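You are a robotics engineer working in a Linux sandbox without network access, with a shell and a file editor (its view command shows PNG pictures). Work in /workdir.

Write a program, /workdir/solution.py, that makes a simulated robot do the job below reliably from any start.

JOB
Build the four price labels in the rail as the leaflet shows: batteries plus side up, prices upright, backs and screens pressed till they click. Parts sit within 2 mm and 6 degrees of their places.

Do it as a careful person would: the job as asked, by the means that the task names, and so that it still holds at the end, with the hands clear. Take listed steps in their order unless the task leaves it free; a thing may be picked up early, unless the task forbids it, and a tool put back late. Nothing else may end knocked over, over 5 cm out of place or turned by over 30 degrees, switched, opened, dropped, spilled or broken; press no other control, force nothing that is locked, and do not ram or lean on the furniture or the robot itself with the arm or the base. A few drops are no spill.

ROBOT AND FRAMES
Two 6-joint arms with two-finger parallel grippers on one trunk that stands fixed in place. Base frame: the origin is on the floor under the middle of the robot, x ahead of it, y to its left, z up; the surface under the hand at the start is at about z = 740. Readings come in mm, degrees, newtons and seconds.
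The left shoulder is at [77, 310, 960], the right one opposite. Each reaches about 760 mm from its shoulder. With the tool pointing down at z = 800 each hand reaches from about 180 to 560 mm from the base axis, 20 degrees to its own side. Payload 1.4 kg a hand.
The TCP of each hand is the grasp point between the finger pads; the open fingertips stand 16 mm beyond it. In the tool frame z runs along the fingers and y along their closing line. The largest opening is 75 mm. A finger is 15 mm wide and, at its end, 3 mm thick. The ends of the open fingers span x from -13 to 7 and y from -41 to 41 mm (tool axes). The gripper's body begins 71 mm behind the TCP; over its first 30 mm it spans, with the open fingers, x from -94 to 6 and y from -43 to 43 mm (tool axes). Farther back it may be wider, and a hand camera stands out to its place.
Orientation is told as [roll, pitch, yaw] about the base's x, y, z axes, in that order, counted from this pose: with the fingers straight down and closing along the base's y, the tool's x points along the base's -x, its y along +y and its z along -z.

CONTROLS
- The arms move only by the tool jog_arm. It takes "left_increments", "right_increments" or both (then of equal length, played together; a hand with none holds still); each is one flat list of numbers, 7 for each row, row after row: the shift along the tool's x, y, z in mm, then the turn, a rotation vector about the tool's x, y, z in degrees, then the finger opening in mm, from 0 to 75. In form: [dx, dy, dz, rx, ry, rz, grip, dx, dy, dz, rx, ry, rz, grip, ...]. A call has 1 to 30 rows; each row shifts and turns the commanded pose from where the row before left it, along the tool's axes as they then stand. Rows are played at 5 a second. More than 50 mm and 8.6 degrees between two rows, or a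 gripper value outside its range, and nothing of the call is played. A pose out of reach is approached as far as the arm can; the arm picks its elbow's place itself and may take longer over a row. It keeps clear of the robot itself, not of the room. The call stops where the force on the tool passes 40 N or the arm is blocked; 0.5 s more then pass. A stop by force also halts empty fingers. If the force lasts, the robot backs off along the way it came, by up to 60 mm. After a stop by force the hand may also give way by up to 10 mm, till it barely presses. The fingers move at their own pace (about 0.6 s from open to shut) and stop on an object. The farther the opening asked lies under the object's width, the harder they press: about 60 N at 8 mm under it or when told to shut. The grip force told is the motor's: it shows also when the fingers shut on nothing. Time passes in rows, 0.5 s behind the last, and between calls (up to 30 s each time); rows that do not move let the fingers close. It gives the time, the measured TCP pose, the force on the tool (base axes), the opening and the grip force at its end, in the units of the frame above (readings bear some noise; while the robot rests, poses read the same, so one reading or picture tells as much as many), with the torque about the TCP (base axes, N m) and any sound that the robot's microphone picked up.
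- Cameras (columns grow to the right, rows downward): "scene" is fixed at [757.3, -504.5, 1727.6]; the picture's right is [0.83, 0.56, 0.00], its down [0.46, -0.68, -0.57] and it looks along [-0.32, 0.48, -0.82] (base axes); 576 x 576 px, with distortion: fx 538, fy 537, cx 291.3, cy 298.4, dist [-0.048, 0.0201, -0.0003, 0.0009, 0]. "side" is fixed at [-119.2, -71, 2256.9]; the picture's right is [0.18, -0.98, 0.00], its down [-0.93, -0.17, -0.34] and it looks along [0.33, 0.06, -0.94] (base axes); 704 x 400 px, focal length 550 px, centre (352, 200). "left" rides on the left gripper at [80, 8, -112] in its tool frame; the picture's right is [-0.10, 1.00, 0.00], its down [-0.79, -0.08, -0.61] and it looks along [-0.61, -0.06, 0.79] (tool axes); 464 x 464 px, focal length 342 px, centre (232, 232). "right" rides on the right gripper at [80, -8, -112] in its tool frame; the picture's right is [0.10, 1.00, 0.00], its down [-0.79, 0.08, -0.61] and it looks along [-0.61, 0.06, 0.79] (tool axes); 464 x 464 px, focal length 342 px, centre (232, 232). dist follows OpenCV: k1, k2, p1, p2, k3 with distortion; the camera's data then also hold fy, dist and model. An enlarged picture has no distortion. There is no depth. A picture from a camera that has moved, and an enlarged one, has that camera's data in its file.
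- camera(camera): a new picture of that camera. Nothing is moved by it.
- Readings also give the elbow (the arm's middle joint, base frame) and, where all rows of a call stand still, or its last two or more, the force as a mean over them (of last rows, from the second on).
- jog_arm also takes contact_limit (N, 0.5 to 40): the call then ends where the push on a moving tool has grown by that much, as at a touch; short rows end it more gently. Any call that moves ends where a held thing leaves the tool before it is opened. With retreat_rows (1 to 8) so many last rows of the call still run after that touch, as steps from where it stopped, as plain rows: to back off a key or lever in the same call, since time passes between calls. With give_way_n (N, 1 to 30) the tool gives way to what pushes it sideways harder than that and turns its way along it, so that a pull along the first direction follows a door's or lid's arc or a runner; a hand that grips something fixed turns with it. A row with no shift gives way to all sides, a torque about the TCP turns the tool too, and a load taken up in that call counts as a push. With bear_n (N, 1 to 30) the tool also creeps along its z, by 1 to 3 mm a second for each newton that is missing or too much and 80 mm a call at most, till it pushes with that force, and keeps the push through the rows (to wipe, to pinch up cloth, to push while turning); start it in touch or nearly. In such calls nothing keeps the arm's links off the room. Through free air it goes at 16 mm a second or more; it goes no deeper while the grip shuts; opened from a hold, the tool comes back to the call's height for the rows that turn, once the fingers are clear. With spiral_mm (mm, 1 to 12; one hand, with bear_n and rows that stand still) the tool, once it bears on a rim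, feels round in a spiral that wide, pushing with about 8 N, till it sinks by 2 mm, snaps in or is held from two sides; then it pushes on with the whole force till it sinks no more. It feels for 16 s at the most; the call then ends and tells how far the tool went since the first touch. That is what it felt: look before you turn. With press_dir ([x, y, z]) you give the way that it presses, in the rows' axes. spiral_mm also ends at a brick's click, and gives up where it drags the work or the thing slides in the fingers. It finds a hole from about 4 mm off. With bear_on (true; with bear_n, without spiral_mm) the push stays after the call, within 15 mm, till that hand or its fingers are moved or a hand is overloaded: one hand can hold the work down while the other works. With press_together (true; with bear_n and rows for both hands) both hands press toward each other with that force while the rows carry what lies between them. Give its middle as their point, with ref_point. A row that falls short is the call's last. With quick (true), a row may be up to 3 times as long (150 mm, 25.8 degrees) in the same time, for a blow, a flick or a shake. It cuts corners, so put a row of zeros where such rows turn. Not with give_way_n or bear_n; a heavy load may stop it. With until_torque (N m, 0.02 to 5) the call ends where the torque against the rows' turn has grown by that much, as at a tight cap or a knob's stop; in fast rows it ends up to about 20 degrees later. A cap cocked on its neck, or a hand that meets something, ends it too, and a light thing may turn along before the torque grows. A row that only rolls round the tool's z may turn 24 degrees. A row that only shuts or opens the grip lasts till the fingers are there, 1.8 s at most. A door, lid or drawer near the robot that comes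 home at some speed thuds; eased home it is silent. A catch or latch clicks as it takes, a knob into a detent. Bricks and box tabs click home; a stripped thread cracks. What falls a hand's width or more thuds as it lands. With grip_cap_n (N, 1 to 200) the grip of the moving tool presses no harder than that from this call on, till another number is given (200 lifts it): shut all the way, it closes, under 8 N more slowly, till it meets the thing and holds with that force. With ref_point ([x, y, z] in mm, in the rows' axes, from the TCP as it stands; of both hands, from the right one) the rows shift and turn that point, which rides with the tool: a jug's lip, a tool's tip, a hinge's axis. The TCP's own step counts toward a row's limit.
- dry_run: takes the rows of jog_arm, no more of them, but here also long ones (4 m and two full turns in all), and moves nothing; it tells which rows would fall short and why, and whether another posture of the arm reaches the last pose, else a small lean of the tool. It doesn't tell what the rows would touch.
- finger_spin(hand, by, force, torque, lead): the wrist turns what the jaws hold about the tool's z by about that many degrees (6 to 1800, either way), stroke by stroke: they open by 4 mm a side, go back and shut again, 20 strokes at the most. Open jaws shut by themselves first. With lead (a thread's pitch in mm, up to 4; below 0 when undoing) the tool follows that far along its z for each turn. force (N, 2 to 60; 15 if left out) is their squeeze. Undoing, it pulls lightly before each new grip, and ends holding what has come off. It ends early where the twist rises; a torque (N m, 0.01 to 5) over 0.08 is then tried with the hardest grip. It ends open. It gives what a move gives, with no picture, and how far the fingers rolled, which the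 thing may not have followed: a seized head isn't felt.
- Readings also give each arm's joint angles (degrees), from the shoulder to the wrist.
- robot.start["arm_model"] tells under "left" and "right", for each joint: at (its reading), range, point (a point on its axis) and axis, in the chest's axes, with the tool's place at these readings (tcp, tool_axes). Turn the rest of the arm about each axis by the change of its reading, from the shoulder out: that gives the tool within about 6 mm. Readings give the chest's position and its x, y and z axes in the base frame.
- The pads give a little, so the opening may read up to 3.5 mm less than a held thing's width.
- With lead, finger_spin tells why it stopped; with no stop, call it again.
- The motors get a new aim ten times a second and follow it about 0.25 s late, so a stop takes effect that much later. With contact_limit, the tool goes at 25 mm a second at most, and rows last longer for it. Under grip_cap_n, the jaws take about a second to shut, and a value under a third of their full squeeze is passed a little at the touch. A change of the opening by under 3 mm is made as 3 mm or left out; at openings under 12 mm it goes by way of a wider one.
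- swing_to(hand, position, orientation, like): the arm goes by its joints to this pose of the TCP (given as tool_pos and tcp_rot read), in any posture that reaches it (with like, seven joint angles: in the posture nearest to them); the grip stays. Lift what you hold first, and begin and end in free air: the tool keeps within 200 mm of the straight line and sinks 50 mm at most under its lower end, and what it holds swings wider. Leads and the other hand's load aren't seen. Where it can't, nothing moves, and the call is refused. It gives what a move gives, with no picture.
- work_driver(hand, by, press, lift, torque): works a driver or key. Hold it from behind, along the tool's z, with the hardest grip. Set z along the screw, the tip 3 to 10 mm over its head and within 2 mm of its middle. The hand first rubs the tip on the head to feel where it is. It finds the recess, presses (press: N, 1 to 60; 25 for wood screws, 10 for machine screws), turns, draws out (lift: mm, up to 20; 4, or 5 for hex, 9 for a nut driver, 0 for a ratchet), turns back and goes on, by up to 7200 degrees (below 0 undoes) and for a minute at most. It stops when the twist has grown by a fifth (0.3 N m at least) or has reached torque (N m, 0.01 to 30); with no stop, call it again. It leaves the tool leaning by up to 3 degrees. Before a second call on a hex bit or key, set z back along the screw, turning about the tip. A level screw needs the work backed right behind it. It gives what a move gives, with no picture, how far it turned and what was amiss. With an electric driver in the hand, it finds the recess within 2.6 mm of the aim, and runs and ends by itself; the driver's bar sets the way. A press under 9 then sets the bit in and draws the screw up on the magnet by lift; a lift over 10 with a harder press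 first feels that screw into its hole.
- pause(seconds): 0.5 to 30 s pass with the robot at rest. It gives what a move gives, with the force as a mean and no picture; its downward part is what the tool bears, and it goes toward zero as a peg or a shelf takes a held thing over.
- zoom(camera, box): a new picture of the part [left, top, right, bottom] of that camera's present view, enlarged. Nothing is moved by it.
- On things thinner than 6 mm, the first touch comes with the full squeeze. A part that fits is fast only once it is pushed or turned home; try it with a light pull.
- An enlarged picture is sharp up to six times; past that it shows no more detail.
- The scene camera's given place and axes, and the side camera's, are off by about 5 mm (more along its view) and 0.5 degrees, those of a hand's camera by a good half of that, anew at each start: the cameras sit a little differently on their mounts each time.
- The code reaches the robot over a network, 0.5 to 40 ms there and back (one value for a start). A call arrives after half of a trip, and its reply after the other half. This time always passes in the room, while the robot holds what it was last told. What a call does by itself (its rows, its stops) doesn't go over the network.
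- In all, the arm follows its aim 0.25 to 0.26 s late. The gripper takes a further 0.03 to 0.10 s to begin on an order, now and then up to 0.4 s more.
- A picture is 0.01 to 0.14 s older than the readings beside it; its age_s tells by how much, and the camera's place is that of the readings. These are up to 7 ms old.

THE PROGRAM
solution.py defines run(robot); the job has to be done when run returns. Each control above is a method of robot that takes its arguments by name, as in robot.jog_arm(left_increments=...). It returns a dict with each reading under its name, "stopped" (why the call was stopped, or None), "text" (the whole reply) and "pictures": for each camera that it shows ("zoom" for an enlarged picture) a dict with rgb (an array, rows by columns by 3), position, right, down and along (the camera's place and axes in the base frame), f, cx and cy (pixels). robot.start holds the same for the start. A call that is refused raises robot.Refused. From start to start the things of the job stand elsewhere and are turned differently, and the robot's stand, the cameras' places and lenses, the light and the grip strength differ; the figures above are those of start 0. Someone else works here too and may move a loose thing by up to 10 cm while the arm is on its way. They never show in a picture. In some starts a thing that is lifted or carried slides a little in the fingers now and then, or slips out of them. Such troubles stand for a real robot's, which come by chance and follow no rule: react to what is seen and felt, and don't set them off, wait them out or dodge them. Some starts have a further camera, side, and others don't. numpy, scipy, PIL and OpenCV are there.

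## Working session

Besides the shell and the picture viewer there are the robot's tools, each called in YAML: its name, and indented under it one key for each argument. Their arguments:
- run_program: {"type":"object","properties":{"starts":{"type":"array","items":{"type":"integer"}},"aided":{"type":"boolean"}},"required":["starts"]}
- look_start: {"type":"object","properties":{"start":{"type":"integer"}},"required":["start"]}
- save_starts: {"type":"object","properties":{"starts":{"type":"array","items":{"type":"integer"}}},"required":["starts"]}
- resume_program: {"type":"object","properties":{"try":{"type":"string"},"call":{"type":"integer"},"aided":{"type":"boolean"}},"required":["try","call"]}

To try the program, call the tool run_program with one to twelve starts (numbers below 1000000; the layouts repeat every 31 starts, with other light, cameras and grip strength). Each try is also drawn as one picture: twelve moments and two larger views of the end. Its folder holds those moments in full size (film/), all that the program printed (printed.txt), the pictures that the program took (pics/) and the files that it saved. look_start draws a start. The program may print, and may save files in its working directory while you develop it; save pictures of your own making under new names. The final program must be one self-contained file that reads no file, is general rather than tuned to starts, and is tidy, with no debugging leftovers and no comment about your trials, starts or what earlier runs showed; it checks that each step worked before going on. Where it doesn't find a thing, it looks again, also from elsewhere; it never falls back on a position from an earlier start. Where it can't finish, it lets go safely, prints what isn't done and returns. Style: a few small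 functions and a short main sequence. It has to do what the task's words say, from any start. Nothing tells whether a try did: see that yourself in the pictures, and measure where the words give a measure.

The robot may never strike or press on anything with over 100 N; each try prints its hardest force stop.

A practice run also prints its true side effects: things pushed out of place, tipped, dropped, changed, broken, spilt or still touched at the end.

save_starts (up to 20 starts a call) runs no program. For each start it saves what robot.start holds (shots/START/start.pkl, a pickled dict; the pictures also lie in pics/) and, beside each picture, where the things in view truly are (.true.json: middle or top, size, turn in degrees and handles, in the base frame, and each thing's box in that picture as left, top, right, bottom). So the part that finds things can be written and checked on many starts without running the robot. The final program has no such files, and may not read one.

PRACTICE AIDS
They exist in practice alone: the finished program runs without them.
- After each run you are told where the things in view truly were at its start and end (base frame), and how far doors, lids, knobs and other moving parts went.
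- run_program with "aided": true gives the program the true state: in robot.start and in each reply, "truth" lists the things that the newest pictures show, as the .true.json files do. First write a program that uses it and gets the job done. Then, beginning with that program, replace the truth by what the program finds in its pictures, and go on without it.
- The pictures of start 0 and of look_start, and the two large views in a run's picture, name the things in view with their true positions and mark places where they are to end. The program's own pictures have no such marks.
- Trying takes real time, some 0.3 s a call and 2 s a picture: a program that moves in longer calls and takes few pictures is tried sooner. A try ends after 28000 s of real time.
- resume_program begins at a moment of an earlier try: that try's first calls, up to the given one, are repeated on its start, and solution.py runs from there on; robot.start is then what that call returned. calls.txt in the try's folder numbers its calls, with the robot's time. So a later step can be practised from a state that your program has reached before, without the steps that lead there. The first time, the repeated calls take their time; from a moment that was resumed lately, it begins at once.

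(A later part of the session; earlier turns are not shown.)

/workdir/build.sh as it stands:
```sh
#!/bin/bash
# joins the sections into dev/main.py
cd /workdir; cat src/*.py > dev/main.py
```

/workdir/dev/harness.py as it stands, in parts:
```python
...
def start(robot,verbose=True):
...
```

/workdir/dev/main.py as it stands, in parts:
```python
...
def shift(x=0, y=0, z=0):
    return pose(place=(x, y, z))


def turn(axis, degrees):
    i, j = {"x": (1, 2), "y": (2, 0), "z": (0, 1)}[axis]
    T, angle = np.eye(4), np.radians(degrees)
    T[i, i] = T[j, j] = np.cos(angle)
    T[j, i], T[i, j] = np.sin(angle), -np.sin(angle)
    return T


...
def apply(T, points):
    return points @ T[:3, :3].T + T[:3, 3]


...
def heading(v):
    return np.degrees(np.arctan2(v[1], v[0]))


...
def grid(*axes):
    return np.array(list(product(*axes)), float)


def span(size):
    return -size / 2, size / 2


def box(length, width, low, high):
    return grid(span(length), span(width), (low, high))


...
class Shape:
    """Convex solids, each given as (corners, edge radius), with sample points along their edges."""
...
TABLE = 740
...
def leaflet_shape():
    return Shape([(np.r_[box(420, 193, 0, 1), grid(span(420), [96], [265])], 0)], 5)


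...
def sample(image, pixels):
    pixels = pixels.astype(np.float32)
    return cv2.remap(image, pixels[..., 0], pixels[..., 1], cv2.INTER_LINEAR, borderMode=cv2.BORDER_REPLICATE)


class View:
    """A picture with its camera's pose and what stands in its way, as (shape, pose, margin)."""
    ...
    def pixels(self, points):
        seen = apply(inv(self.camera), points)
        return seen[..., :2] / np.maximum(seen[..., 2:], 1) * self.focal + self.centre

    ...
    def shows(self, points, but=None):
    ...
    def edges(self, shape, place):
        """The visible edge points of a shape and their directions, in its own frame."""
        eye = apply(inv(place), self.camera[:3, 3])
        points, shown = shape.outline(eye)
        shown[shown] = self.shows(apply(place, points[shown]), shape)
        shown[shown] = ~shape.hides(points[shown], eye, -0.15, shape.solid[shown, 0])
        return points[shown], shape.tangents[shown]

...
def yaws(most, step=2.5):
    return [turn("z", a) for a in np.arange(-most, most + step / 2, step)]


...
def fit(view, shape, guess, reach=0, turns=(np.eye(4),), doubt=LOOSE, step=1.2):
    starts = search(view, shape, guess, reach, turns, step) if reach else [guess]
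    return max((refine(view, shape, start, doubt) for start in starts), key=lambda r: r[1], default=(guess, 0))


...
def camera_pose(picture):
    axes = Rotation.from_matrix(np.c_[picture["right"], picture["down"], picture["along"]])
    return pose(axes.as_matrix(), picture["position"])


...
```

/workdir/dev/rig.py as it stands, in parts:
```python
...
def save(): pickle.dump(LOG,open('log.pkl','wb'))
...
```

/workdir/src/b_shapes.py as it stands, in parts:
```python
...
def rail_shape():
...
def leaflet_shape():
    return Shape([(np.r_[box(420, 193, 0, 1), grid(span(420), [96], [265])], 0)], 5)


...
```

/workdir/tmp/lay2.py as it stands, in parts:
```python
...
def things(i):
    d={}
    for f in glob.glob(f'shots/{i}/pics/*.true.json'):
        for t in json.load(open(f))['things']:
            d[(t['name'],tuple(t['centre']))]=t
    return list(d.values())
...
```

View /workdir/tmp/m.png

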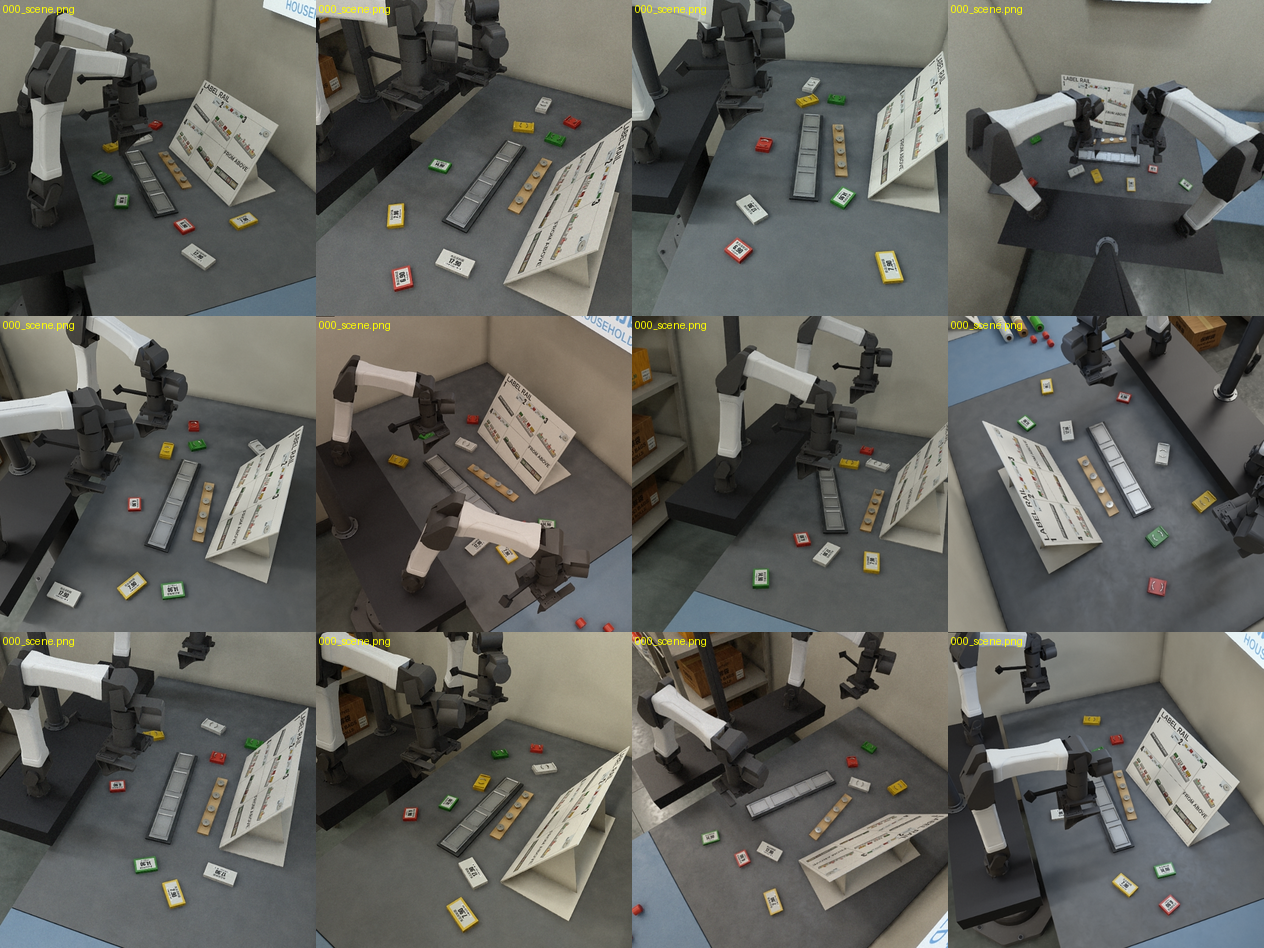

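```bash
cd /workdir; ./build.sh; cat runs/022_start36/pics/002_zoom.json; echo; python - <<'E'
import pickle
s=pickle.load(open('shots/7/start.pkl','rb'))
for k,p in s['pictures'].items(): print(k,{a:(b.shape if a=='rgb' else b) for a,b in p.items()})
print(s['text'][:1800])
E
cat > tmp/col.py <<'E'
import sys,pickle;sys.path[:0]=['dev','tmp']
from main import *
from lay2 import things
from collections import defaultdict
np.set_printoptions(precision=2,suppress=True,linewidth=200)
S=defaultdict(list)
G=grid(range(180,800,5),range(-550,551,5),[TABLE])
for i in range(34):
    s=pickle.load(open(f'shots/{i}/start.pkl','rb'));T=things(i)
    for c in ('scene','side'):
        p=s['pictures'][c];v=View(p,camera_pose(p),[])
        L=np.log(p['rgb'].astype(np.float32)+6)
        sh=v.shows(G);tab=np.median(sample(L,v.pixels(G[sh])[None])[0],0);S['table'].append(tab)
        for t in T:
            if 'coin' in t['name'] or 'leaf' in t['name']: continue
            P=shift(*t['centre'][:2],TABLE)@turn('z',t['yaw'])
            pts=apply(P,grid(np.linspace(-.45,.45,15)*t['size'][0],np.linspace(-.45,.45,9)*t['size'][1],[7 if 'board' in t['name'] else 13]))
            x=sample(L,v.pixels(pts)[None])[0]-tab
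            f=np.c_[x.mean(1),x[:,0]-x[:,1],x[:,1]-x[:,2]]
            S[t['name']].append(np.median(f,0))
for k,x in sorted(S.items()):
    x=np.array(x);print(k.ljust(22),*[np.percentile(x[:,j],[10,25,50,75,90]) for j in range(3)])
E
python tmp/col.py
```

```text
{"position": [210.9, 313.6, 1053.3], "right": [0.1346, 0.9909, -0.0036], "down": [0.8008, -0.1066, 0.5894], "along": [0.5836, -0.0822, -0.8078], "f": 651.3, "cx": 232.0, "cy": 251.0, "age_s": 0.107}
scene {'position': array([  18. ,    6.8, 1482.8]), 'right': array([ 0.1053, -0.9944,  0.    ]), 'down': array([-0.8879, -0.094 , -0.4503]), 'along': array([ 0.4478,  0.0474, -0.8929]), 'f': 253.1, 'cx': 291.3, 'cy': 298.4, 'fy': 252.6, 'dist': array([-0.048 ,  0.0201, -0.0003,  0.0009,  0.    ]), 'model': 'radial', 'age_s': 0.028, 'rgb': (576, 576, 3)}
right {'position': array([ 232.8, -119.4, 1105.5]), 'right': array([-0.1069,  0.9942,  0.013 ]), 'down': array([0.7903, 0.077 , 0.6077]), 'along': array([ 0.6032,  0.0753, -0.794 ]), 'f': 342.5, 'cx': 232.0, 'cy': 232.0, 'age_s': 0.04, 'rgb': (464, 464, 3)}
left {'position': array([ 225.1,  140.2, 1067.6]), 'right': array([ 1.067e-01,  9.943e-01, -7.000e-04]), 'down': array([ 0.7834, -0.0837,  0.6159]), 'along': array([ 0.6124, -0.0662, -0.7878]), 'f': 342.5, 'cx': 232.0, 'cy': 232.0, 'age_s': 0.05, 'rgb': (464, 464, 3)}
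side {'position': array([ 823.4, -415.1, 1669.3]), 'right': array([0.6142, 0.7891, 0.    ]), 'down': array([ 0.6293, -0.4898, -0.6034]), 'along': array([-0.4762,  0.3706, -0.7974]), 'f': 392.3, 'cx': 352.0, 'cy': 200.0, 'age_s': 0.039, 'rgb': (400, 704, 3)}
time: 0.0
left_tool_pos: [306.0, 133.1, 957.9]
left_tcp_rot: [0.0, -0.3, -0.5]
left_contact_force: [1.1, 0.4, 0.5]
left_wrist_torque: [-0.03, 0.01, -0.01]
left_finger_gap: 74.9
left_finger_force: 0.2
left_joint angles: [30.0, 13.6, 0.0, 94.3, 71.8, 90.1, 29.6]
left_elbow: [130.9, 258.8, 1217.0]
right_tool_pos: [311.9, -110.9, 994.5]
right_tcp_rot: [0.7, 0.3, 0.6]
right_contact_force: [1.1, -0.4, -0.6]
right_wrist_torque: [0.0, -0.01, 0.04]
right_finger_gap: 74.9
right_finger_force: 0.1
right_joint angles: [32.2, 17.6, 0.0, 81.0, 81.3, 89.2, 31.7]
right_elbow: [144.0, -247.0, 1212.0]
chest position: [0.1, -0.1, 960.1]
chest axes: [[1.0, 0.0, 0.0], [0.0, 1.0, 0.0], [0.0, 0.0, 1.0]]
head pan, tilt: [6.0, 63.2]
battery board          [0.15 0.24 0.3  0.35 0.39] [0.13 0.14 0.16 0.17 0.19] [0.18 0.23 0.26 0.28 0.31]
end cap                [0.02 0.09 0.17 0.26 0.34] [-0.09 -0.03  0.01  0.21  0.53] [-0.08 -0.03  0.02  0.05  0.07]
food bag refill        [0.16 0.19 0.26 0.32 0.35] [-0.13 -0.1  -0.07 -0.03 -0.01] [-0.12 -0.1  -0.07 -0.03 -0.01]
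green label back       [-0.62 -0.5  -0.36 -0.26 -0.15] [-0.73 -0.69 -0.6  -0.36 -0.03] [0.09 0.47 0.74 0.84 0.89]
green label screen     [-0.02  0.15  0.29  0.46  0.49] [-0.06 -0.04 -0.03 -0.02 -0.  ] [0.03 0.04 0.05 0.07 0.1 ]
label rail             [0.05 0.16 0.24 0.33 0.61] [-0.01 -0.01  0.    0.01  0.02] [-0.03 -0.02 -0.    0.01  0.02]
red label back         [-0.55 -0.39 -0.28 -0.21 -0.09] [0.47 0.8  0.94 1.01 1.1 ] [0.05 0.1  0.16 0.2  0.21]
red label screen       [-0.21  0.12  0.31  0.43  0.47] [0.03 0.05 0.09 0.12 0.16] [0.01 0.02 0.03 0.04 0.05]
table                  [4.41 4.47 4.55 4.65 4.74] [4.43 4.49 4.56 4.67 4.74] [4.37 4.48 4.56 4.65 4.71]
white label back       [0.29 0.41 0.53 0.6  0.66] [0.01 0.01 0.02 0.02 0.03] [0.01 0.02 0.03 0.04 0.05]
white label screen     [0.42 0.59 0.66 0.73 0.79] [-0.    0.    0.01  0.02  0.02] [0.   0.01 0.02 0.04 0.04]
yellow label back      [-0.19 -0.08 -0.    0.08  0.28] [0.15 0.17 0.19 0.2  0.21] [0.59 0.86 1.17 1.28 1.41]
yellow label screen    [0.35 0.47 0.54 0.6  0.68] [0.01 0.02 0.03 0.04 0.05] [0.03 0.04 0.06 0.09 0.12]
```

```bash
cd /workdir; cat > tmp/blob.py <<'E'
import sys,pickle;sys.path[:0]=['dev','tmp']
from main import *
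from lay2 import things
from PIL import Image
np.set_printoptions(precision=2,suppress=True,linewidth=200)
PAINTS={"green":(-0.65,0.8),"red":(1,0.17),"yellow":(0.19,1.2),"wood":(0.16,0.26)}
CELL=3
FIELD=np.dstack(np.meshgrid(range(150,850,CELL),range(-640,660,CELL),[TABLE+10],indexing='ij')).astype(float)
def blur(im,mm): return cv2.GaussianBlur(im.astype(np.float32),(0,0),mm/CELL)
def stains(view):
    shown=view.shows(FIELD)
    logs=np.log(sample(view.rgb.astype(np.float32),view.pixels(FIELD))+6)
    logs-=np.median(logs[shown],0)
    tint=-np.diff(logs);size=np.linalg.norm(tint,axis=2)+1e-6
    maps={}
    for k,p in PAINTS.items():
        p=np.array(p);n=np.linalg.norm(p)
        maps[k]=(tint@p/n/size>0.975)*np.clip(2*size/n-0.3,0,1)*shown
    light=(logs.mean(2)*60+128).clip(0,255).astype(np.uint8)
    maps['white']=(light>cv2.medianBlur(light,51)+18.)*(size<0.12)*shown
    return maps
def peaks(m,k):
    s=blur(m,16)-blur(m,40)
    pk=(s==cv2.dilate(s,np.ones((15,15))))&(s>0.015)
    o=np.argsort(-s[pk]);return FIELD[pk][o],s[pk][o]
if __name__=='__main__':
  ims=[];import time
  for i in range(34):
    s=pickle.load(open(f'shots/{i}/start.pkl','rb'));T=things(i);out=[]
    for c in ('scene','side'):
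        p=s['pictures'][c];v=View(p,camera_pose(p),[]);M=stains(v);o=''
        for k in M:
            P,S=peaks(M[k],k)
            for t in T:
                if t['name'].startswith(k) or k=='wood' and 'board' in t['name']:
                    d=np.linalg.norm(P[:,:2]-t['centre'][:2],axis=1);j=np.flatnonzero(d<(30 if k!='wood' else 130))
                    o+=' %s%s'%(k[0]+t['name'].split()[-1][0],'%d'%j[0]+('' if k=='wood' else '/%02d'%d[j[0]]) if len(j) else '----')
        out.append(o)
        if i in(1,5,7,9,13,16) and c=='scene':
            ims.append(np.hstack([sample(v.rgb,v.pixels(FIELD)),(np.dstack([M['red']+M['yellow']+M['white']+M['wood']*.5,M['green']+M['yellow']+M['white'],M['white']+M['wood']]).clip(0,1)*255).astype(np.uint8)]))
    print(i,'|'.join(out))
  Image.fromarray(np.vstack(ims)).save('tmp/m.png')
E
python tmp/blob.py
```

```text
0  gb0/00 gs1/15 rb0/02 rs1/16 yb0/03 ys1/27 wb0 wb1/12 ws4/22| gb0/03 gs2/25 rb0/03 rs2/28 yb0/06 ys---- wb0 wb0/23 ws11/16
1  gb0/05 gs---- rb0/06 rs1/25 yb0/13 ys---- wb0 wb2/20 ws8/23| gb0/09 gs---- rb0/04 rs1/23 yb0/05 ys---- wb0 wb0/08 ws6/19
2  gb0/18 gs1/25 rb0/13 rs1/23 yb0/13 ys---- wb0 wb0/17 ws1/19| gb---- gs1/28 rb0/06 rs2/11 yb0/04 ys2/29 wb0 wb3/04 ws6/28
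3  gb0/11 gs1/21 rb0/12 rs1/18 yb0/12 ys---- wb0 wb1/10 ws3/23| gb0/08 gs1/24 rb0/11 rs1/21 yb---- ys---- wb0 wb---- ws1/17
4  gb0/12 gs1/16 rb0/13 rs1/18 yb0/15 ys1/20 wb0 wb2/10 ws7/12| gb0/03 gs1/22 rb0/04 rs2/29 yb0/03 ys---- wb0 wb0/07 ws3/19
5  gb0/13 gs---- rb0/10 rs1/16 yb0/17 ys---- wb0 wb3/29 ws5/12| gb0/10 gs---- rb0/04 rs1/23 yb0/11 ys1/25 wb0 wb---- ws5/13
6  gb---- gs0/18 rb0/16 rs1/15 yb0/06 ys1/25 wb0 wb1/18 ws7/15| gb0/10 gs---- rb0/08 rs---- yb0/10 ys1/17 wb0 wb1/06 ws9/27
7  gb0/12 gs1/25 rb0/18 rs1/15 yb0/16 ys1/27 wb0 wb0/15 ws----| gb0/09 gs1/27 rb0/08 rs1/20 yb0/01 ys---- wb0 wb1/16 ws3/18
8  gb0/05 gs1/18 rb0/07 rs1/20 yb0/10 ys1/24 wb0 wb0/27 ws8/19| gb0/02 gs1/25 rb0/03 rs2/20 yb0/26 ys---- wb0 wb0/06 ws11/29
9  gb0/20 gs1/24 rb0/15 rs---- yb0/13 ys---- wb0 wb2/17 ws6/29| gb0/09 gs1/28 rb0/05 rs1/24 yb0/17 ys2/25 wb0 wb0/16 ws5/26
10  gb---- gs---- rb---- rs---- yb0/27 ys---- wb0 wb0/26 ws3/07| gb0/03 gs3/28 rb0/01 rs2/18 yb0/03 ys---- wb0 wb0/08 ws----
11  gb0/05 gs1/20 rb---- rs0/20 yb0/06 ys---- wb0 wb0/09 ws----| gb0/09 gs1/15 rb0/10 rs1/15 yb0/05 ys1/29 wb0 wb---- ws6/20
12  gb0/12 gs1/18 rb0/14 rs1/13 yb0/05 ys1/24 wb0 wb---- ws5/08| gb0/12 gs---- rb0/18 rs2/25 yb0/08 ys---- wb0 wb2/07 ws11/16
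13  gb0/16 gs---- rb0/10 rs---- yb0/13 ys---- wb0 wb0/09 ws9/14| gb0/01 gs1/24 rb0/02 rs1/18 yb0/12 ys1/21 wb0 wb0/03 ws5/16
14  gb0/16 gs1/11 rb0/11 rs1/09 yb0/21 ys1/23 wb0 wb0/15 ws4/17| gb0/06 gs3/22 rb0/03 rs1/18 yb0/05 ys2/23 wb0 wb1/10 ws6/21
15  gb0/10 gs1/29 rb0/08 rs1/24 yb0/13 ys1/29 wb0 wb0/19 ws2/16| gb0/07 gs1/25 rb0/08 rs2/18 yb0/10 ys5/25 wb0 wb9/22 ws----
16  gb0/17 gs1/12 rb0/17 rs1/11 yb0/19 ys1/21 wb0 wb0/11 ws7/10| gb0/05 gs1/25 rb0/05 rs1/22 yb0/13 ys---- wb0 wb1/15 ws4/18
17  gb0/12 gs1/29 rb0/17 rs2/26 yb0/20 ys---- wb0 wb---- ws3/22| gb0/06 gs1/24 rb0/05 rs1/20 yb0/13 ys---- wb1 wb0/14 ws2/21
18  gb0/06 gs1/22 rb0/12 rs1/25 yb0/07 ys2/24 wb0 wb0/10 ws3/20| gb0/08 gs---- rb0/12 rs1/26 yb0/12 ys---- wb0 wb11/19 ws8/26
19  gb0/14 gs1/26 rb0/08 rs1/25 yb---- ys---- wb0 wb0/02 ws6/21| gb0/07 gs1/22 rb0/04 rs1/20 yb0/15 ys---- wb0 wb0/26 ws2/29
20  gb0/05 gs1/15 rb0/19 rs1/12 yb---- ys0/14 wb0 wb0/19 ws3/16| gb0/15 gs---- rb0/08 rs1/21 yb0/04 ys---- wb0 wb2/12 ws9/29
21  gb0/13 gs1/21 rb0/11 rs1/19 yb0/19 ys2/28 wb0 wb0/12 ws5/20| gb---- gs1/22 rb---- rs0/16 yb0/07 ys1/28 wb0 wb1/18 ws11/29
22  gb0/11 gs1/23 rb0/11 rs1/20 yb0/13 ys1/24 wb0 wb1/05 ws2/09| gb0/23 gs---- rb0/14 rs---- yb0/02 ys---- wb0 wb4/05 ws9/27
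23  gb0/05 gs1/15 rb0/06 rs1/12 yb0/09 ys---- wb0 wb---- ws7/27| gb0/03 gs1/25 rb0/07 rs1/18 yb0/06 ys1/19 wb0 wb2/15 ws4/20
24  gb0/26 gs---- rb0/22 rs1/23 yb0/18 ys---- wb0 wb0/22 ws4/23| gb0/05 gs1/23 rb0/06 rs1/19 yb0/03 ys---- wb0 wb0/13 ws7/17
25  gb---- gs0/14 rb0/07 rs1/15 yb0/05 ys1/25 wb0 wb---- ws5/10| gb0/12 gs---- rb0/01 rs1/27 yb---- ys0/28 wb0 wb0/15 ws2/21
26  gb0/07 gs---- rb0/06 rs1/18 yb0/11 ys---- wb0 wb1/03 ws4/22| gb0/18 gs2/16 rb---- rs0/22 yb0/08 ys---- wb0 wb0/11 ws9/15
27  gb0/03 gs1/17 rb0/14 rs1/16 yb0/06 ys1/24 wb0 wb---- ws5/15| gb0/06 gs2/27 rb0/04 rs1/25 yb0/04 ys1/21 wb0 wb0/07 ws8/27
28  gb0/26 gs---- rb0/15 rs1/26 yb0/10 ys2/26 wb0 wb1/21 ws2/26| gb0/12 gs1/26 rb0/07 rs---- yb0/11 ys---- wb0 wb1/11 ws7/17
29  gb0/16 gs---- rb0/12 rs---- yb0/12 ys---- wb0 wb0/09 ws9/21| gb0/08 gs1/24 rb0/09 rs1/14 yb0/09 ys1/23 wb0 wb---- ws6/21
30  gb0/26 gs---- rb0/27 rs---- yb0/20 ys1/27 wb0 wb1/26 ws4/05| gb0/02 gs2/23 rb0/03 rs1/23 yb0/07 ys---- wb0 wb0/04 ws7/19
31  gb0/04 gs1/22 rb0/03 rs1/25 yb0/04 ys---- wb0 wb0/13 ws4/19| gb0/27 gs---- rb0/23 rs---- yb0/15 ys---- wb0 wb---- ws3/28
32  gb0/15 gs---- rb0/17 rs1/25 yb0/14 ys2/20 wb0 wb0/20 ws6/22| gb0/15 gs---- rb0/13 rs1/24 yb---- ys1/27 wb0 wb---- ws8/13
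33  gb---- gs1/29 rb0/24 rs1/29 yb0/26 ys---- wb0 wb3/05 ws6/11| gb0/17 gs---- rb0/12 rs---- yb0/21 ys---- wb0 wb---- ws2/14
```

View /workdir/tmp/m.png

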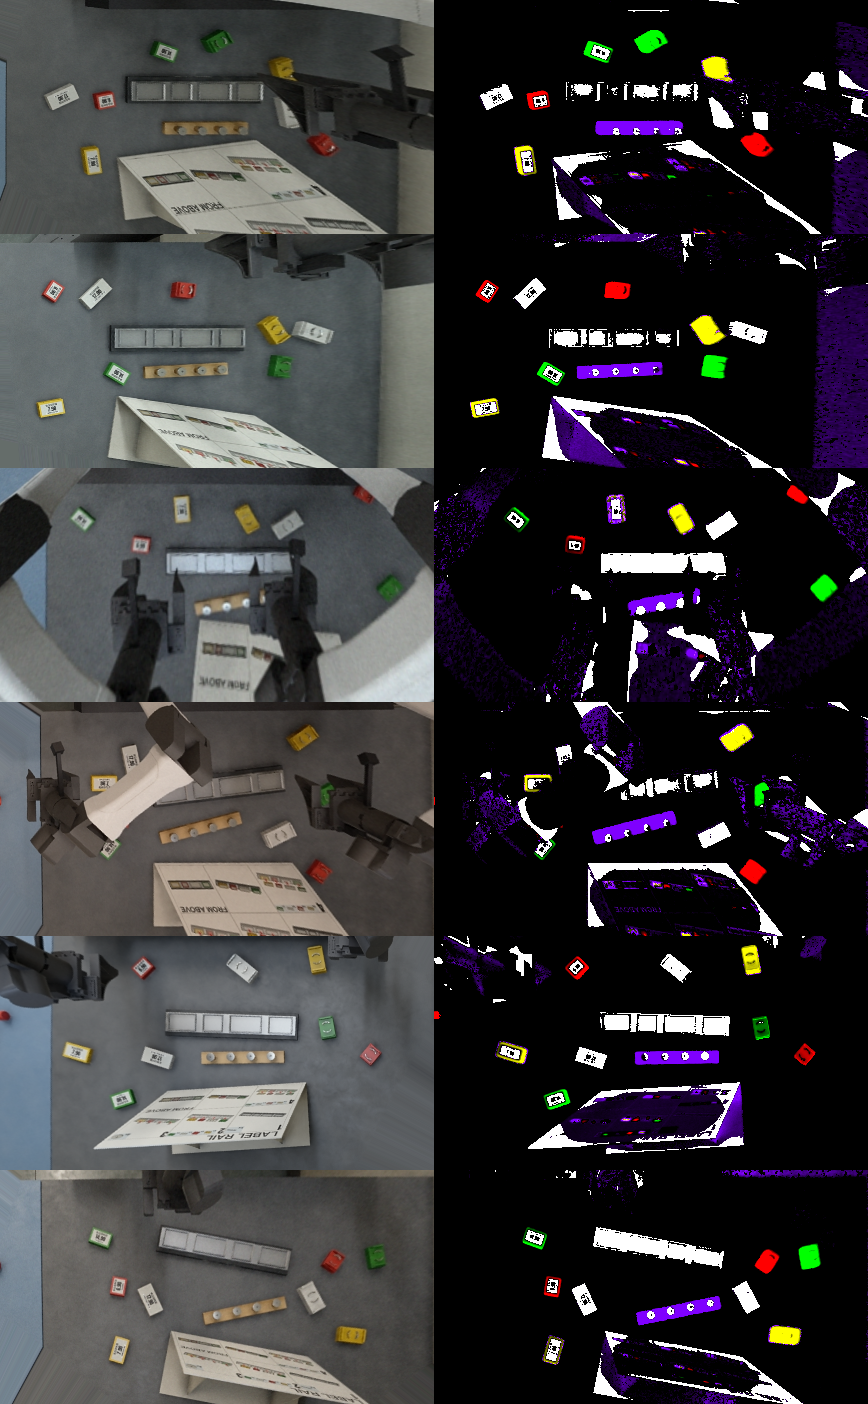

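```bash
cd /workdir; cat > tmp/tops.py <<'E'
import sys,pickle;sys.path[:0]=['dev','tmp']
from main import *
from PIL import Image
L=pickle.load(open('runs/021_start2/fits.pkl','rb'));ims={}
for e in L:
    s=e['shape'];ex=np.ptp(s.corners,axis=0).round()
    if ex[0]>100 or e['match']<0.6 or tuple(ex) in ims: continue
    v=e['view'];v.camera=e['cam']
    G=np.dstack(np.meshgrid(np.arange(-50,50,1/3),np.arange(28,-28,-1/3),[{21:15,12:12,5:5}[int(ex[2])]]))
    ims[tuple(ex)]=sample(v.rgb,v.pixels(apply(e['place'],G)))
ims=list(ims.values())
while len(ims)%4: ims.append(ims[0]*0)
Image.fromarray(np.vstack([np.hstack(ims[i:i+4]) for i in range(0,len(ims),4)])).save('tmp/m.png')
E
python tmp/tops.py
```

```text
Traceback (most recent call last):
  File "/workdir/tmp/tops.py", line 9, in <module>
    G=np.dstack(np.meshgrid(np.arange(-50,50,1/3),np.arange(28,-28,-1/3),[{21:15,12:12,5:5}[int(ex[2])]]))
                                                                          ~~~~~~~~~~~~~~~~~^^^^^^^^^^^^
KeyError: 18
```

View /workdir/tmp/m.png

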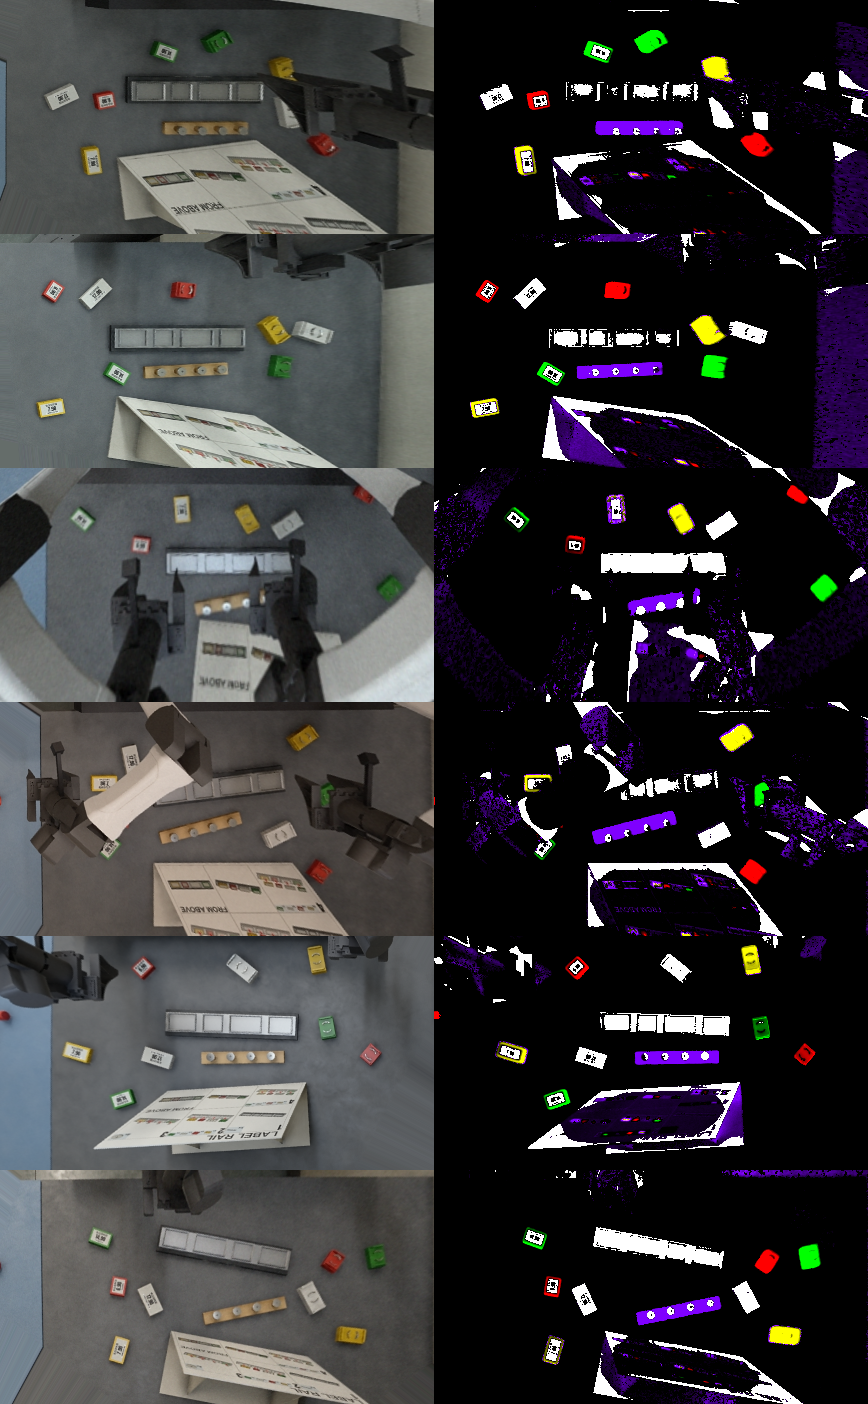

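```bash
cd /workdir; sed -i 's/if ex\[0\]>100 or/if ex[0]>100 or ex[2]==18 or/' tmp/tops.py; python tmp/tops.py
```

```text
(no output)
```

View /workdir/tmp/m.png

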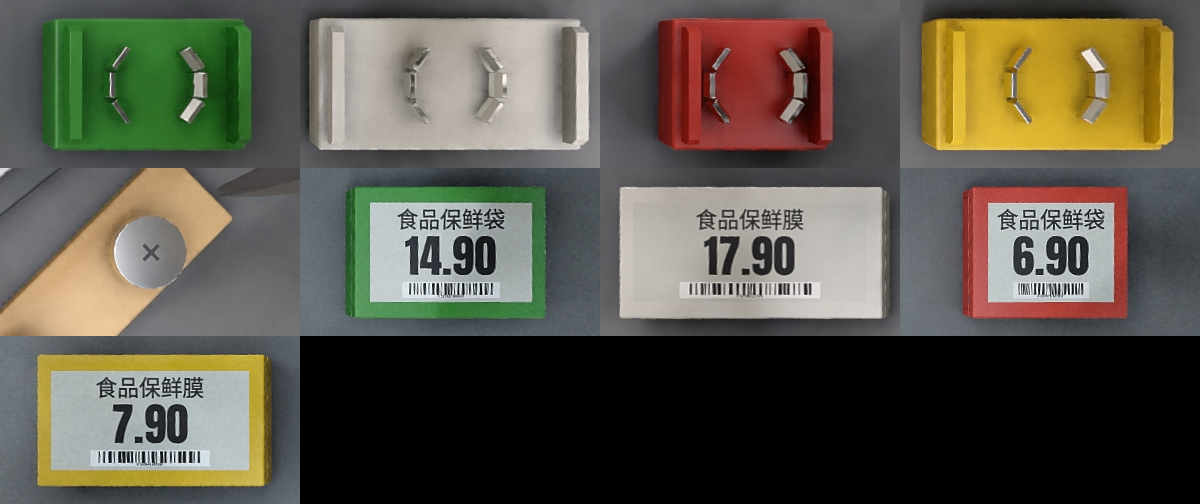

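```bash
cd /workdir; cat > tmp/leaf.py <<'E'
import sys,pickle;sys.path[:0]=['dev','tmp']
from main import *
from lay2 import things
from PIL import Image
ims=[]
for i in range(34):
    lf=[t for t in things(i) if t['name']=='leaflet']
    if not lf: continue
    t=lf[0];s=pickle.load(open(f'shots/{i}/start.pkl','rb'));b=[t for t in things(i) if 'board' in t['name']][0]
    P=shift(*t['centre'][:2],TABLE)@turn('z',t['yaw']);print(i,t['centre'],t['size'],t['yaw'],b['centre'])
    if len(ims)<6:
        p=s['pictures']['scene'];v=View(p,camera_pose(p),[]);im=p['rgb'].copy()
        pts,_=v.edges(leaflet_shape(),P);px=v.pixels(apply(P,pts));c=px.mean(0).astype(int)
        for u in px: cv2.circle(im,(int(u[0]),int(u[1])),0,(255,0,255),-1)
        im=cv2.getRectSubPix(im,(300,300),tuple(map(float,c)));ims.append(cv2.resize(im,None,fx=1.3,fy=1.3))
Image.fromarray(np.vstack([np.hstack(ims[i:i+3]) for i in range(0,len(ims),3)])).save('tmp/m.png')
E
python tmp/leaf.py
```

```text
0 [686.0, 74.0, 873.0] [420.0, 193.0, 265.0] -91.0 [517.0, 69.0, 748.0]
1 [696.0, -60.0, 873.0] [420.0, 193.0, 265.0] -82.0 [537.0, -18.0, 748.0]
2 [698.0, 90.0, 873.0] [420.0, 193.0, 265.0] -81.0 [511.0, 28.0, 748.0]
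6 [677.0, 111.0, 873.0] [420.0, 193.0, 265.0] -83.0 [523.0, 26.0, 748.0]
7 [714.0, 157.0, 873.0] [420.0, 193.0, 265.0] -96.0 [540.0, 66.0, 748.0]
8 [736.0, 109.0, 873.0] [420.0, 193.0, 265.0] -97.0 [574.0, 88.0, 748.0]
10 [647.0, -14.0, 873.0] [420.0, 193.0, 265.0] -90.0 [504.0, -83.0, 748.0]
11 [681.0, 80.0, 873.0] [420.0, 193.0, 265.0] -92.0 [530.0, 97.0, 748.0]
12 [695.0, 6.0, 873.0] [420.0, 193.0, 265.0] -91.0 [532.0, 50.0, 748.0]
13 [698.0, 64.0, 873.0] [420.0, 193.0, 265.0] -86.0 [513.0, 75.0, 748.0]
15 [746.0, -45.0, 873.0] [420.0, 193.0, 265.0] -90.0 [552.0, -10.0, 748.0]
20 [732.0, 17.0, 873.0] [420.0, 193.0, 265.0] -75.0 [515.0, -11.0, 748.0]
21 [718.0, 41.0, 873.0] [420.0, 193.0, 265.0] -74.0 [504.0, 12.0, 748.0]
22 [719.0, 17.0, 873.0] [420.0, 193.0, 265.0] -109.0 [509.0, 92.0, 748.0]
28 [696.0, 118.0, 873.0] [420.0, 193.0, 265.0] -92.0 [537.0, 54.0, 748.0]
32 [696.0, -60.0, 873.0] [420.0, 193.0, 265.0] -82.0 [537.0, -18.0, 748.0]
33 [698.0, 90.0, 873.0] [420.0, 193.0, 265.0] -81.0 [511.0, 28.0, 748.0]
```

View /workdir/tmp/m.png

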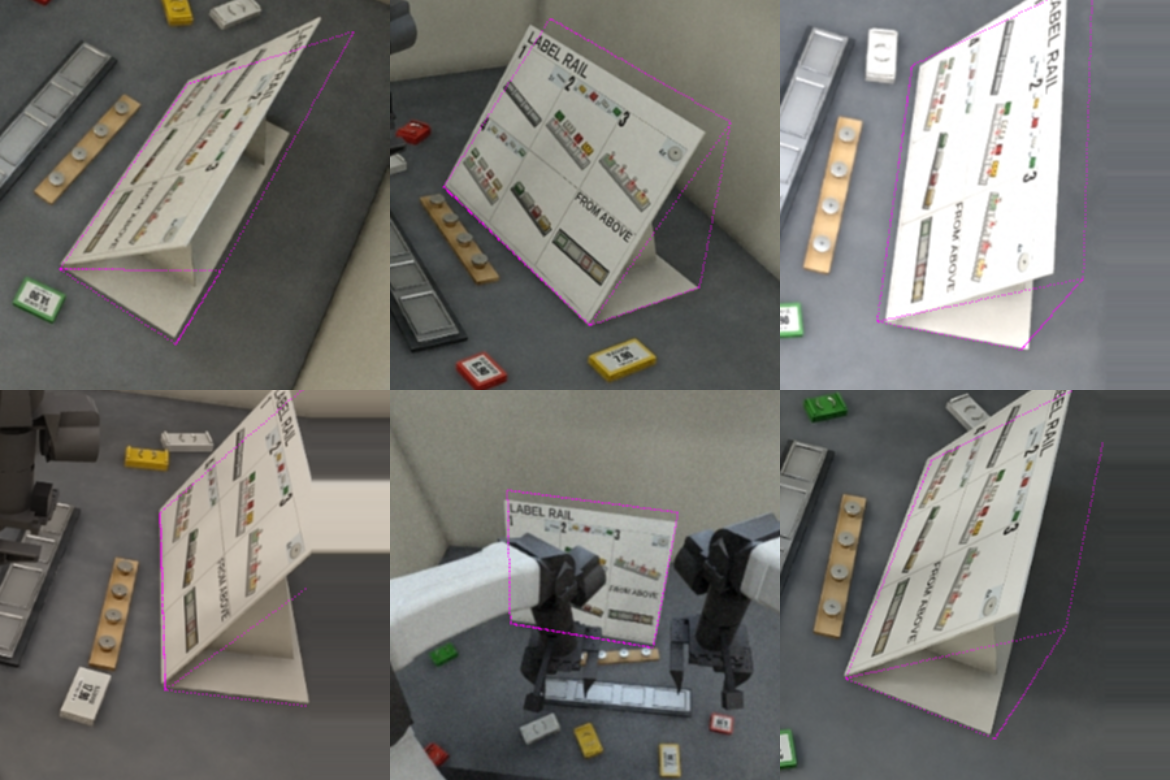

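```bash
cd /workdir; cat > tmp/leaf2.py <<'E'
import sys,pickle,time;sys.path[:0]=['dev','tmp']
from main import *
from lay2 import things
np.set_printoptions(precision=2,suppress=True,linewidth=200)
FLAT=(10,10,3,0.1,0.1,4)
V=[]
for i in range(34):
    lf=[t for t in things(i) if t['name']=='leaflet']
    if not lf: continue
    t=lf[0];s=pickle.load(open(f'shots/{i}/start.pkl','rb'));P=shift(*t['centre'][:2],TABLE)@turn('z',t['yaw'])
    for c in('scene','side'): p=s['pictures'][c];V.append((View(p,camera_pose(p),[]),P))
for y in (35,40,45,50,55):
  for z in (260,265):
    S=Shape([(np.r_[box(420,193,0,1),grid(span(420),[y],[z])],0)],5)
    print(y,z,np.mean([fit(v,S,P,20,yaws(0),FLAT,4)[1] for v,P in V]).round(3))
E
python tmp/leaf2.py
```

```text
35 260 0.578
35 265 0.575
40 260 0.591
40 265 0.594
45 260 0.608
45 265 0.623
50 260 0.665
50 265 0.67
55 260 0.788
55 265 0.767
```

```bash
cd /workdir; sed -i 's/for y in (35,40,45,50,55)/for y in (54,56,58,60)/; s/for z in (260,265)/for z in (259,262,265)/' tmp/leaf2.py; python tmp/leaf2.py
```

```text
54 259 0.757
54 262 0.793
54 265 0.78
56 259 0.772
56 262 0.786
56 265 0.754
58 259 0.738
58 262 0.739
58 265 0.716
60 259 0.672
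60 262 0.665
60 265 0.651
```

```bash
cd /workdir; sed -i 's/grid(span(420), \[96\], \[265\])/grid(span(420), [55], [262])/' src/b_shapes.py; ./build.sh; cat > tmp/wide.py <<'E'
import sys,pickle,time;sys.path[:0]=['dev','tmp']
from main import *
from lay2 import things
np.set_printoptions(precision=0,suppress=True,linewidth=200)
FLAT=(10,10,3,0.1,0.1,4)
def sweep(v,S,x,headings,step):
    return max((fit(v,S,shift(x,30,TABLE)@turn('z',a),180,yaws(15,3),FLAT,step) for a in headings),key=lambda r:r[1])
R=rail_shape();Lf=leaflet_shape()
for i in range(int(sys.argv[1]),34,2):
    T={t['name']:t for t in things(i)};s=pickle.load(open(f'shots/{i}/start.pkl','rb'));o=''
    for c in('scene','side'):
        p=s['pictures'][c];v=View(p,camera_pose(p),[]);t0=time.time()
        for n,S,x,hs,st in (('label rail',R,390,(-120,-90,-60),5),('leaflet',Lf,700,(-120,-90,-60),6)):
            P,m=sweep(v,S,x,hs,st);t=T.get(n)
            o+=' %s %.2f '%(n[-4:],m)+(str(np.r_[P[:2,3]-t['centre'][:2],(heading(P[:2,0])-t['yaw']+90)%180-90]) if t else '?'+str(np.r_[P[:2,3],heading(P[:2,0])]))
        o+=' %.1fs |'%(time.time()-t0)
    print(i,' '.join(o.split()))
E
export OMP_NUM_THREADS=1; (python tmp/wide.py 0 > tmp/o0.txt & python tmp/wide.py 1 > tmp/o1.txt; wait); sort -n tmp/o0.txt tmp/o1.txt
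```

```text
0 rail 0.50 [-4. -6. 0.] flet 0.75 [-4. 6. 0.] 5.7s | rail 0.50 [ 4. -9. 1.] flet 0.90 [7. 5. 0.] 5.4s |
1 rail 0.59 [-3. -5. -0.] flet 0.83 [ 0. 2. -0.] 5.7s | rail 0.53 [ 6. -2. 0.] flet 0.84 [ 4. 2. -0.] 5.6s |
2 rail 0.46 [14. 2. -0.] flet 0.85 [ 9. 3. -0.] 5.7s | rail 0.55 [ 1. -6. 0.] flet 0.79 [ 2. -4. 0.] 5.5s |
3 rail 0.64 [ 6. 1. -0.] flet 0.52 ?[ 748. -118. -87.] 5.8s | rail 0.63 [ 2. -6. -0.] flet 0.85 ?[ 750. -126. -88.] 5.5s |
4 rail 0.47 [-2. -6. -0.] flet 0.58 ?[712. 6. -88.] 5.6s | rail 0.39 [-1. -7. 1.] flet 0.97 ?[715. -0. -88.] 5.7s |
5 rail 0.53 [-10. -0. 0.] flet 0.85 ?[761. -87. -98.] 5.4s | rail 0.56 [-7. 7. 1.] flet 0.74 ?[771. -81. -98.] 5.4s |
6 rail 0.42 [-3. -3. -1.] flet 0.94 [-5. 9. -0.] 5.4s | rail 0.44 [ 7. -0. 1.] flet 0.90 [ 8. 7. -0.] 5.5s |
7 rail 0.47 [ 6. 4. -1.] flet 0.68 [16. -2. 0.] 5.4s | rail 0.50 [ 0. -4. -0.] flet 0.70 [-2. -1. 1.] 5.6s |
8 rail 0.47 [-4. -2. -0.] flet 0.88 [-6. 3. 1.] 5.8s | rail 0.38 [ 1. 1. -1.] flet 0.92 [-3. 1. 0.] 5.8s |
9 rail 0.45 [-9. -7. 1.] flet 0.84 ?[734. 37. -90.] 5.7s | rail 0.58 [ 0. -6. 0.] flet 0.86 ?[738. 25. -91.] 5.8s |
10 rail 0.52 [ -0. -18. -0.] flet 0.86 [ -1. -15. 0.] 5.5s | rail 0.58 [-0. -1. -1.] flet 0.96 [ 2. -0. 1.] 5.4s |
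11 rail 0.49 [6. 2. 1.] flet 0.71 [14. 4. 0.] 5.8s | rail 0.62 [-2. 4. -1.] flet 0.67 [-5. 4. -0.] 5.6s |
12 rail 0.62 [-9. 4. 0.] flet 0.76 [-11. 8. 1.] 5.7s | rail 0.58 [-7. -5. 0.] flet 0.86 [-6. -3. 0.] 5.7s |
13 rail 0.51 [-0. 11. 1.] flet 0.75 [-2. 7. -1.] 5.8s | rail 0.53 [1. 0. 0.] flet 0.95 [-2. -1. -0.] 5.8s |
14 rail 0.50 [-6. 4. -0.] flet 0.59 ?[705. -28. -90.] 5.7s | rail 0.59 [-0. -1. -0.] flet 0.98 ?[709. -37. -90.] 5.9s |
15 rail 0.65 [-2. -0. 0.] flet 0.72 [-4. 2. 1.] 5.6s | rail 0.48 [-5. -9. -2.] flet 0.94 [-2. -7. 1.] 5.9s |
16 rail 0.45 [-14. -15. -1.] flet 0.65 ?[ 762. 62. -101.] 5.9s | rail 0.38 [17. 99. -0.] flet 0.75 ?[ 776. 64. -101.] 5.9s |
17 rail 0.46 [ 2. -9. -0.] flet 0.84 ?[ 748. -143. -79.] 5.8s | rail 0.54 [ 5. -4. -0.] flet 0.84 ?[ 749. -140. -79.] 5.8s |
18 rail 0.59 [ 0. -6. 0.] flet 0.80 ?[737. -48. -83.] 5.8s | rail 0.42 [-5. -9. 1.] flet 0.86 ?[735. -44. -83.] 5.9s |
19 rail 0.63 [-3. -5. 1.] flet 0.81 ?[727. 24. -86.] 5.7s | rail 0.65 [-4. -2. 1.] flet 0.82 ?[721. 19. -86.] 5.9s |
20 rail 0.44 [ 4. -5. -0.] flet 0.85 [ 7. 19. 0.] 6.0s | rail 0.58 [ 4. 2. -0.] flet 0.59 [ 8. -0. -0.] 5.8s |
21 rail 0.61 [-2. -8. 0.] flet 0.79 [-3. -3. 1.] 6.1s | rail 0.48 [ 3. -7. -0.] flet 0.87 [ 4. -4. 1.] 5.8s |
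22 rail 0.49 [ 8. -8. -0.] flet 0.63 [ 9. 6. -0.] 5.9s | rail 0.42 [-1. -1. 0.] flet 0.71 [-1. -1. -0.] 5.8s |
23 rail 0.49 [ 3. -5. -0.] flet 0.96 ?[721. 30. -95.] 6.1s | rail 0.35 [9. 3. 2.] flet 0.67 ?[728. 35. -94.] 5.6s |
24 rail 0.53 [ 6. -18. -1.] flet 0.79 ?[759. -86. -86.] 5.7s | rail 0.53 [ 5. -9. -0.] flet 0.97 ?[764. -92. -86.] 5.3s |
25 rail 0.63 [ 6. 3. -0.] flet 0.81 ?[780. 31. -83.] 5.5s | rail 0.57 [ 3. -4. 0.] flet 0.82 ?[768. 16. -83.] 5.3s |
26 rail 0.52 [-2. -5. 0.] flet 0.83 ?[716. -44. -85.] 5.7s | rail 0.41 [ 3. 6. -0.] flet 0.88 ?[725. -39. -85.] 5.9s |
27 rail 0.53 [-5. -8. 0.] flet 0.74 ?[712. 46. -91.] 5.7s | rail 0.50 [-9. -5. 0.] flet 0.97 ?[711. 45. -91.] 6.0s |
28 rail 0.57 [10. 5. -1.] flet 0.70 [ 6. 7. -0.] 5.8s | rail 0.44 [-5. 2. -0.] flet 0.83 [-3. -2. -1.] 5.5s |
29 rail 0.58 [-4. 11. -0.] flet 0.74 ?[755. 23. -85.] 5.7s | rail 0.55 [ 0. 5. -0.] flet 0.78 ?[761. 23. -85.] 5.4s |
30 rail 0.53 [-13. -11. 0.] flet 0.71 ?[658. 59. -94.] 5.6s | rail 0.59 [-3. -0. -1.] flet 0.87 ?[672. 68. -95.] 5.5s |
31 rail 0.47 [3. 3. 0.] flet 0.74 ?[686. 79. -91.] 5.7s | rail 0.63 [-9. -7. 1.] flet 0.77 ?[675. 75. -91.] 5.5s |
32 rail 0.59 [12. -3. -0.] flet 0.74 [ 9. 1. -1.] 6.0s | rail 0.43 [12. -5. -0.] flet 0.80 [14. -3. -1.] 6.5s |
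33 rail 0.60 [ 9. -18. -0.] flet 0.74 [ 2. -1. 0.] 6.0s | rail 0.59 [-12. -7. 0.] flet 0.85 [-11. -1. 0.] 6.7s |
```

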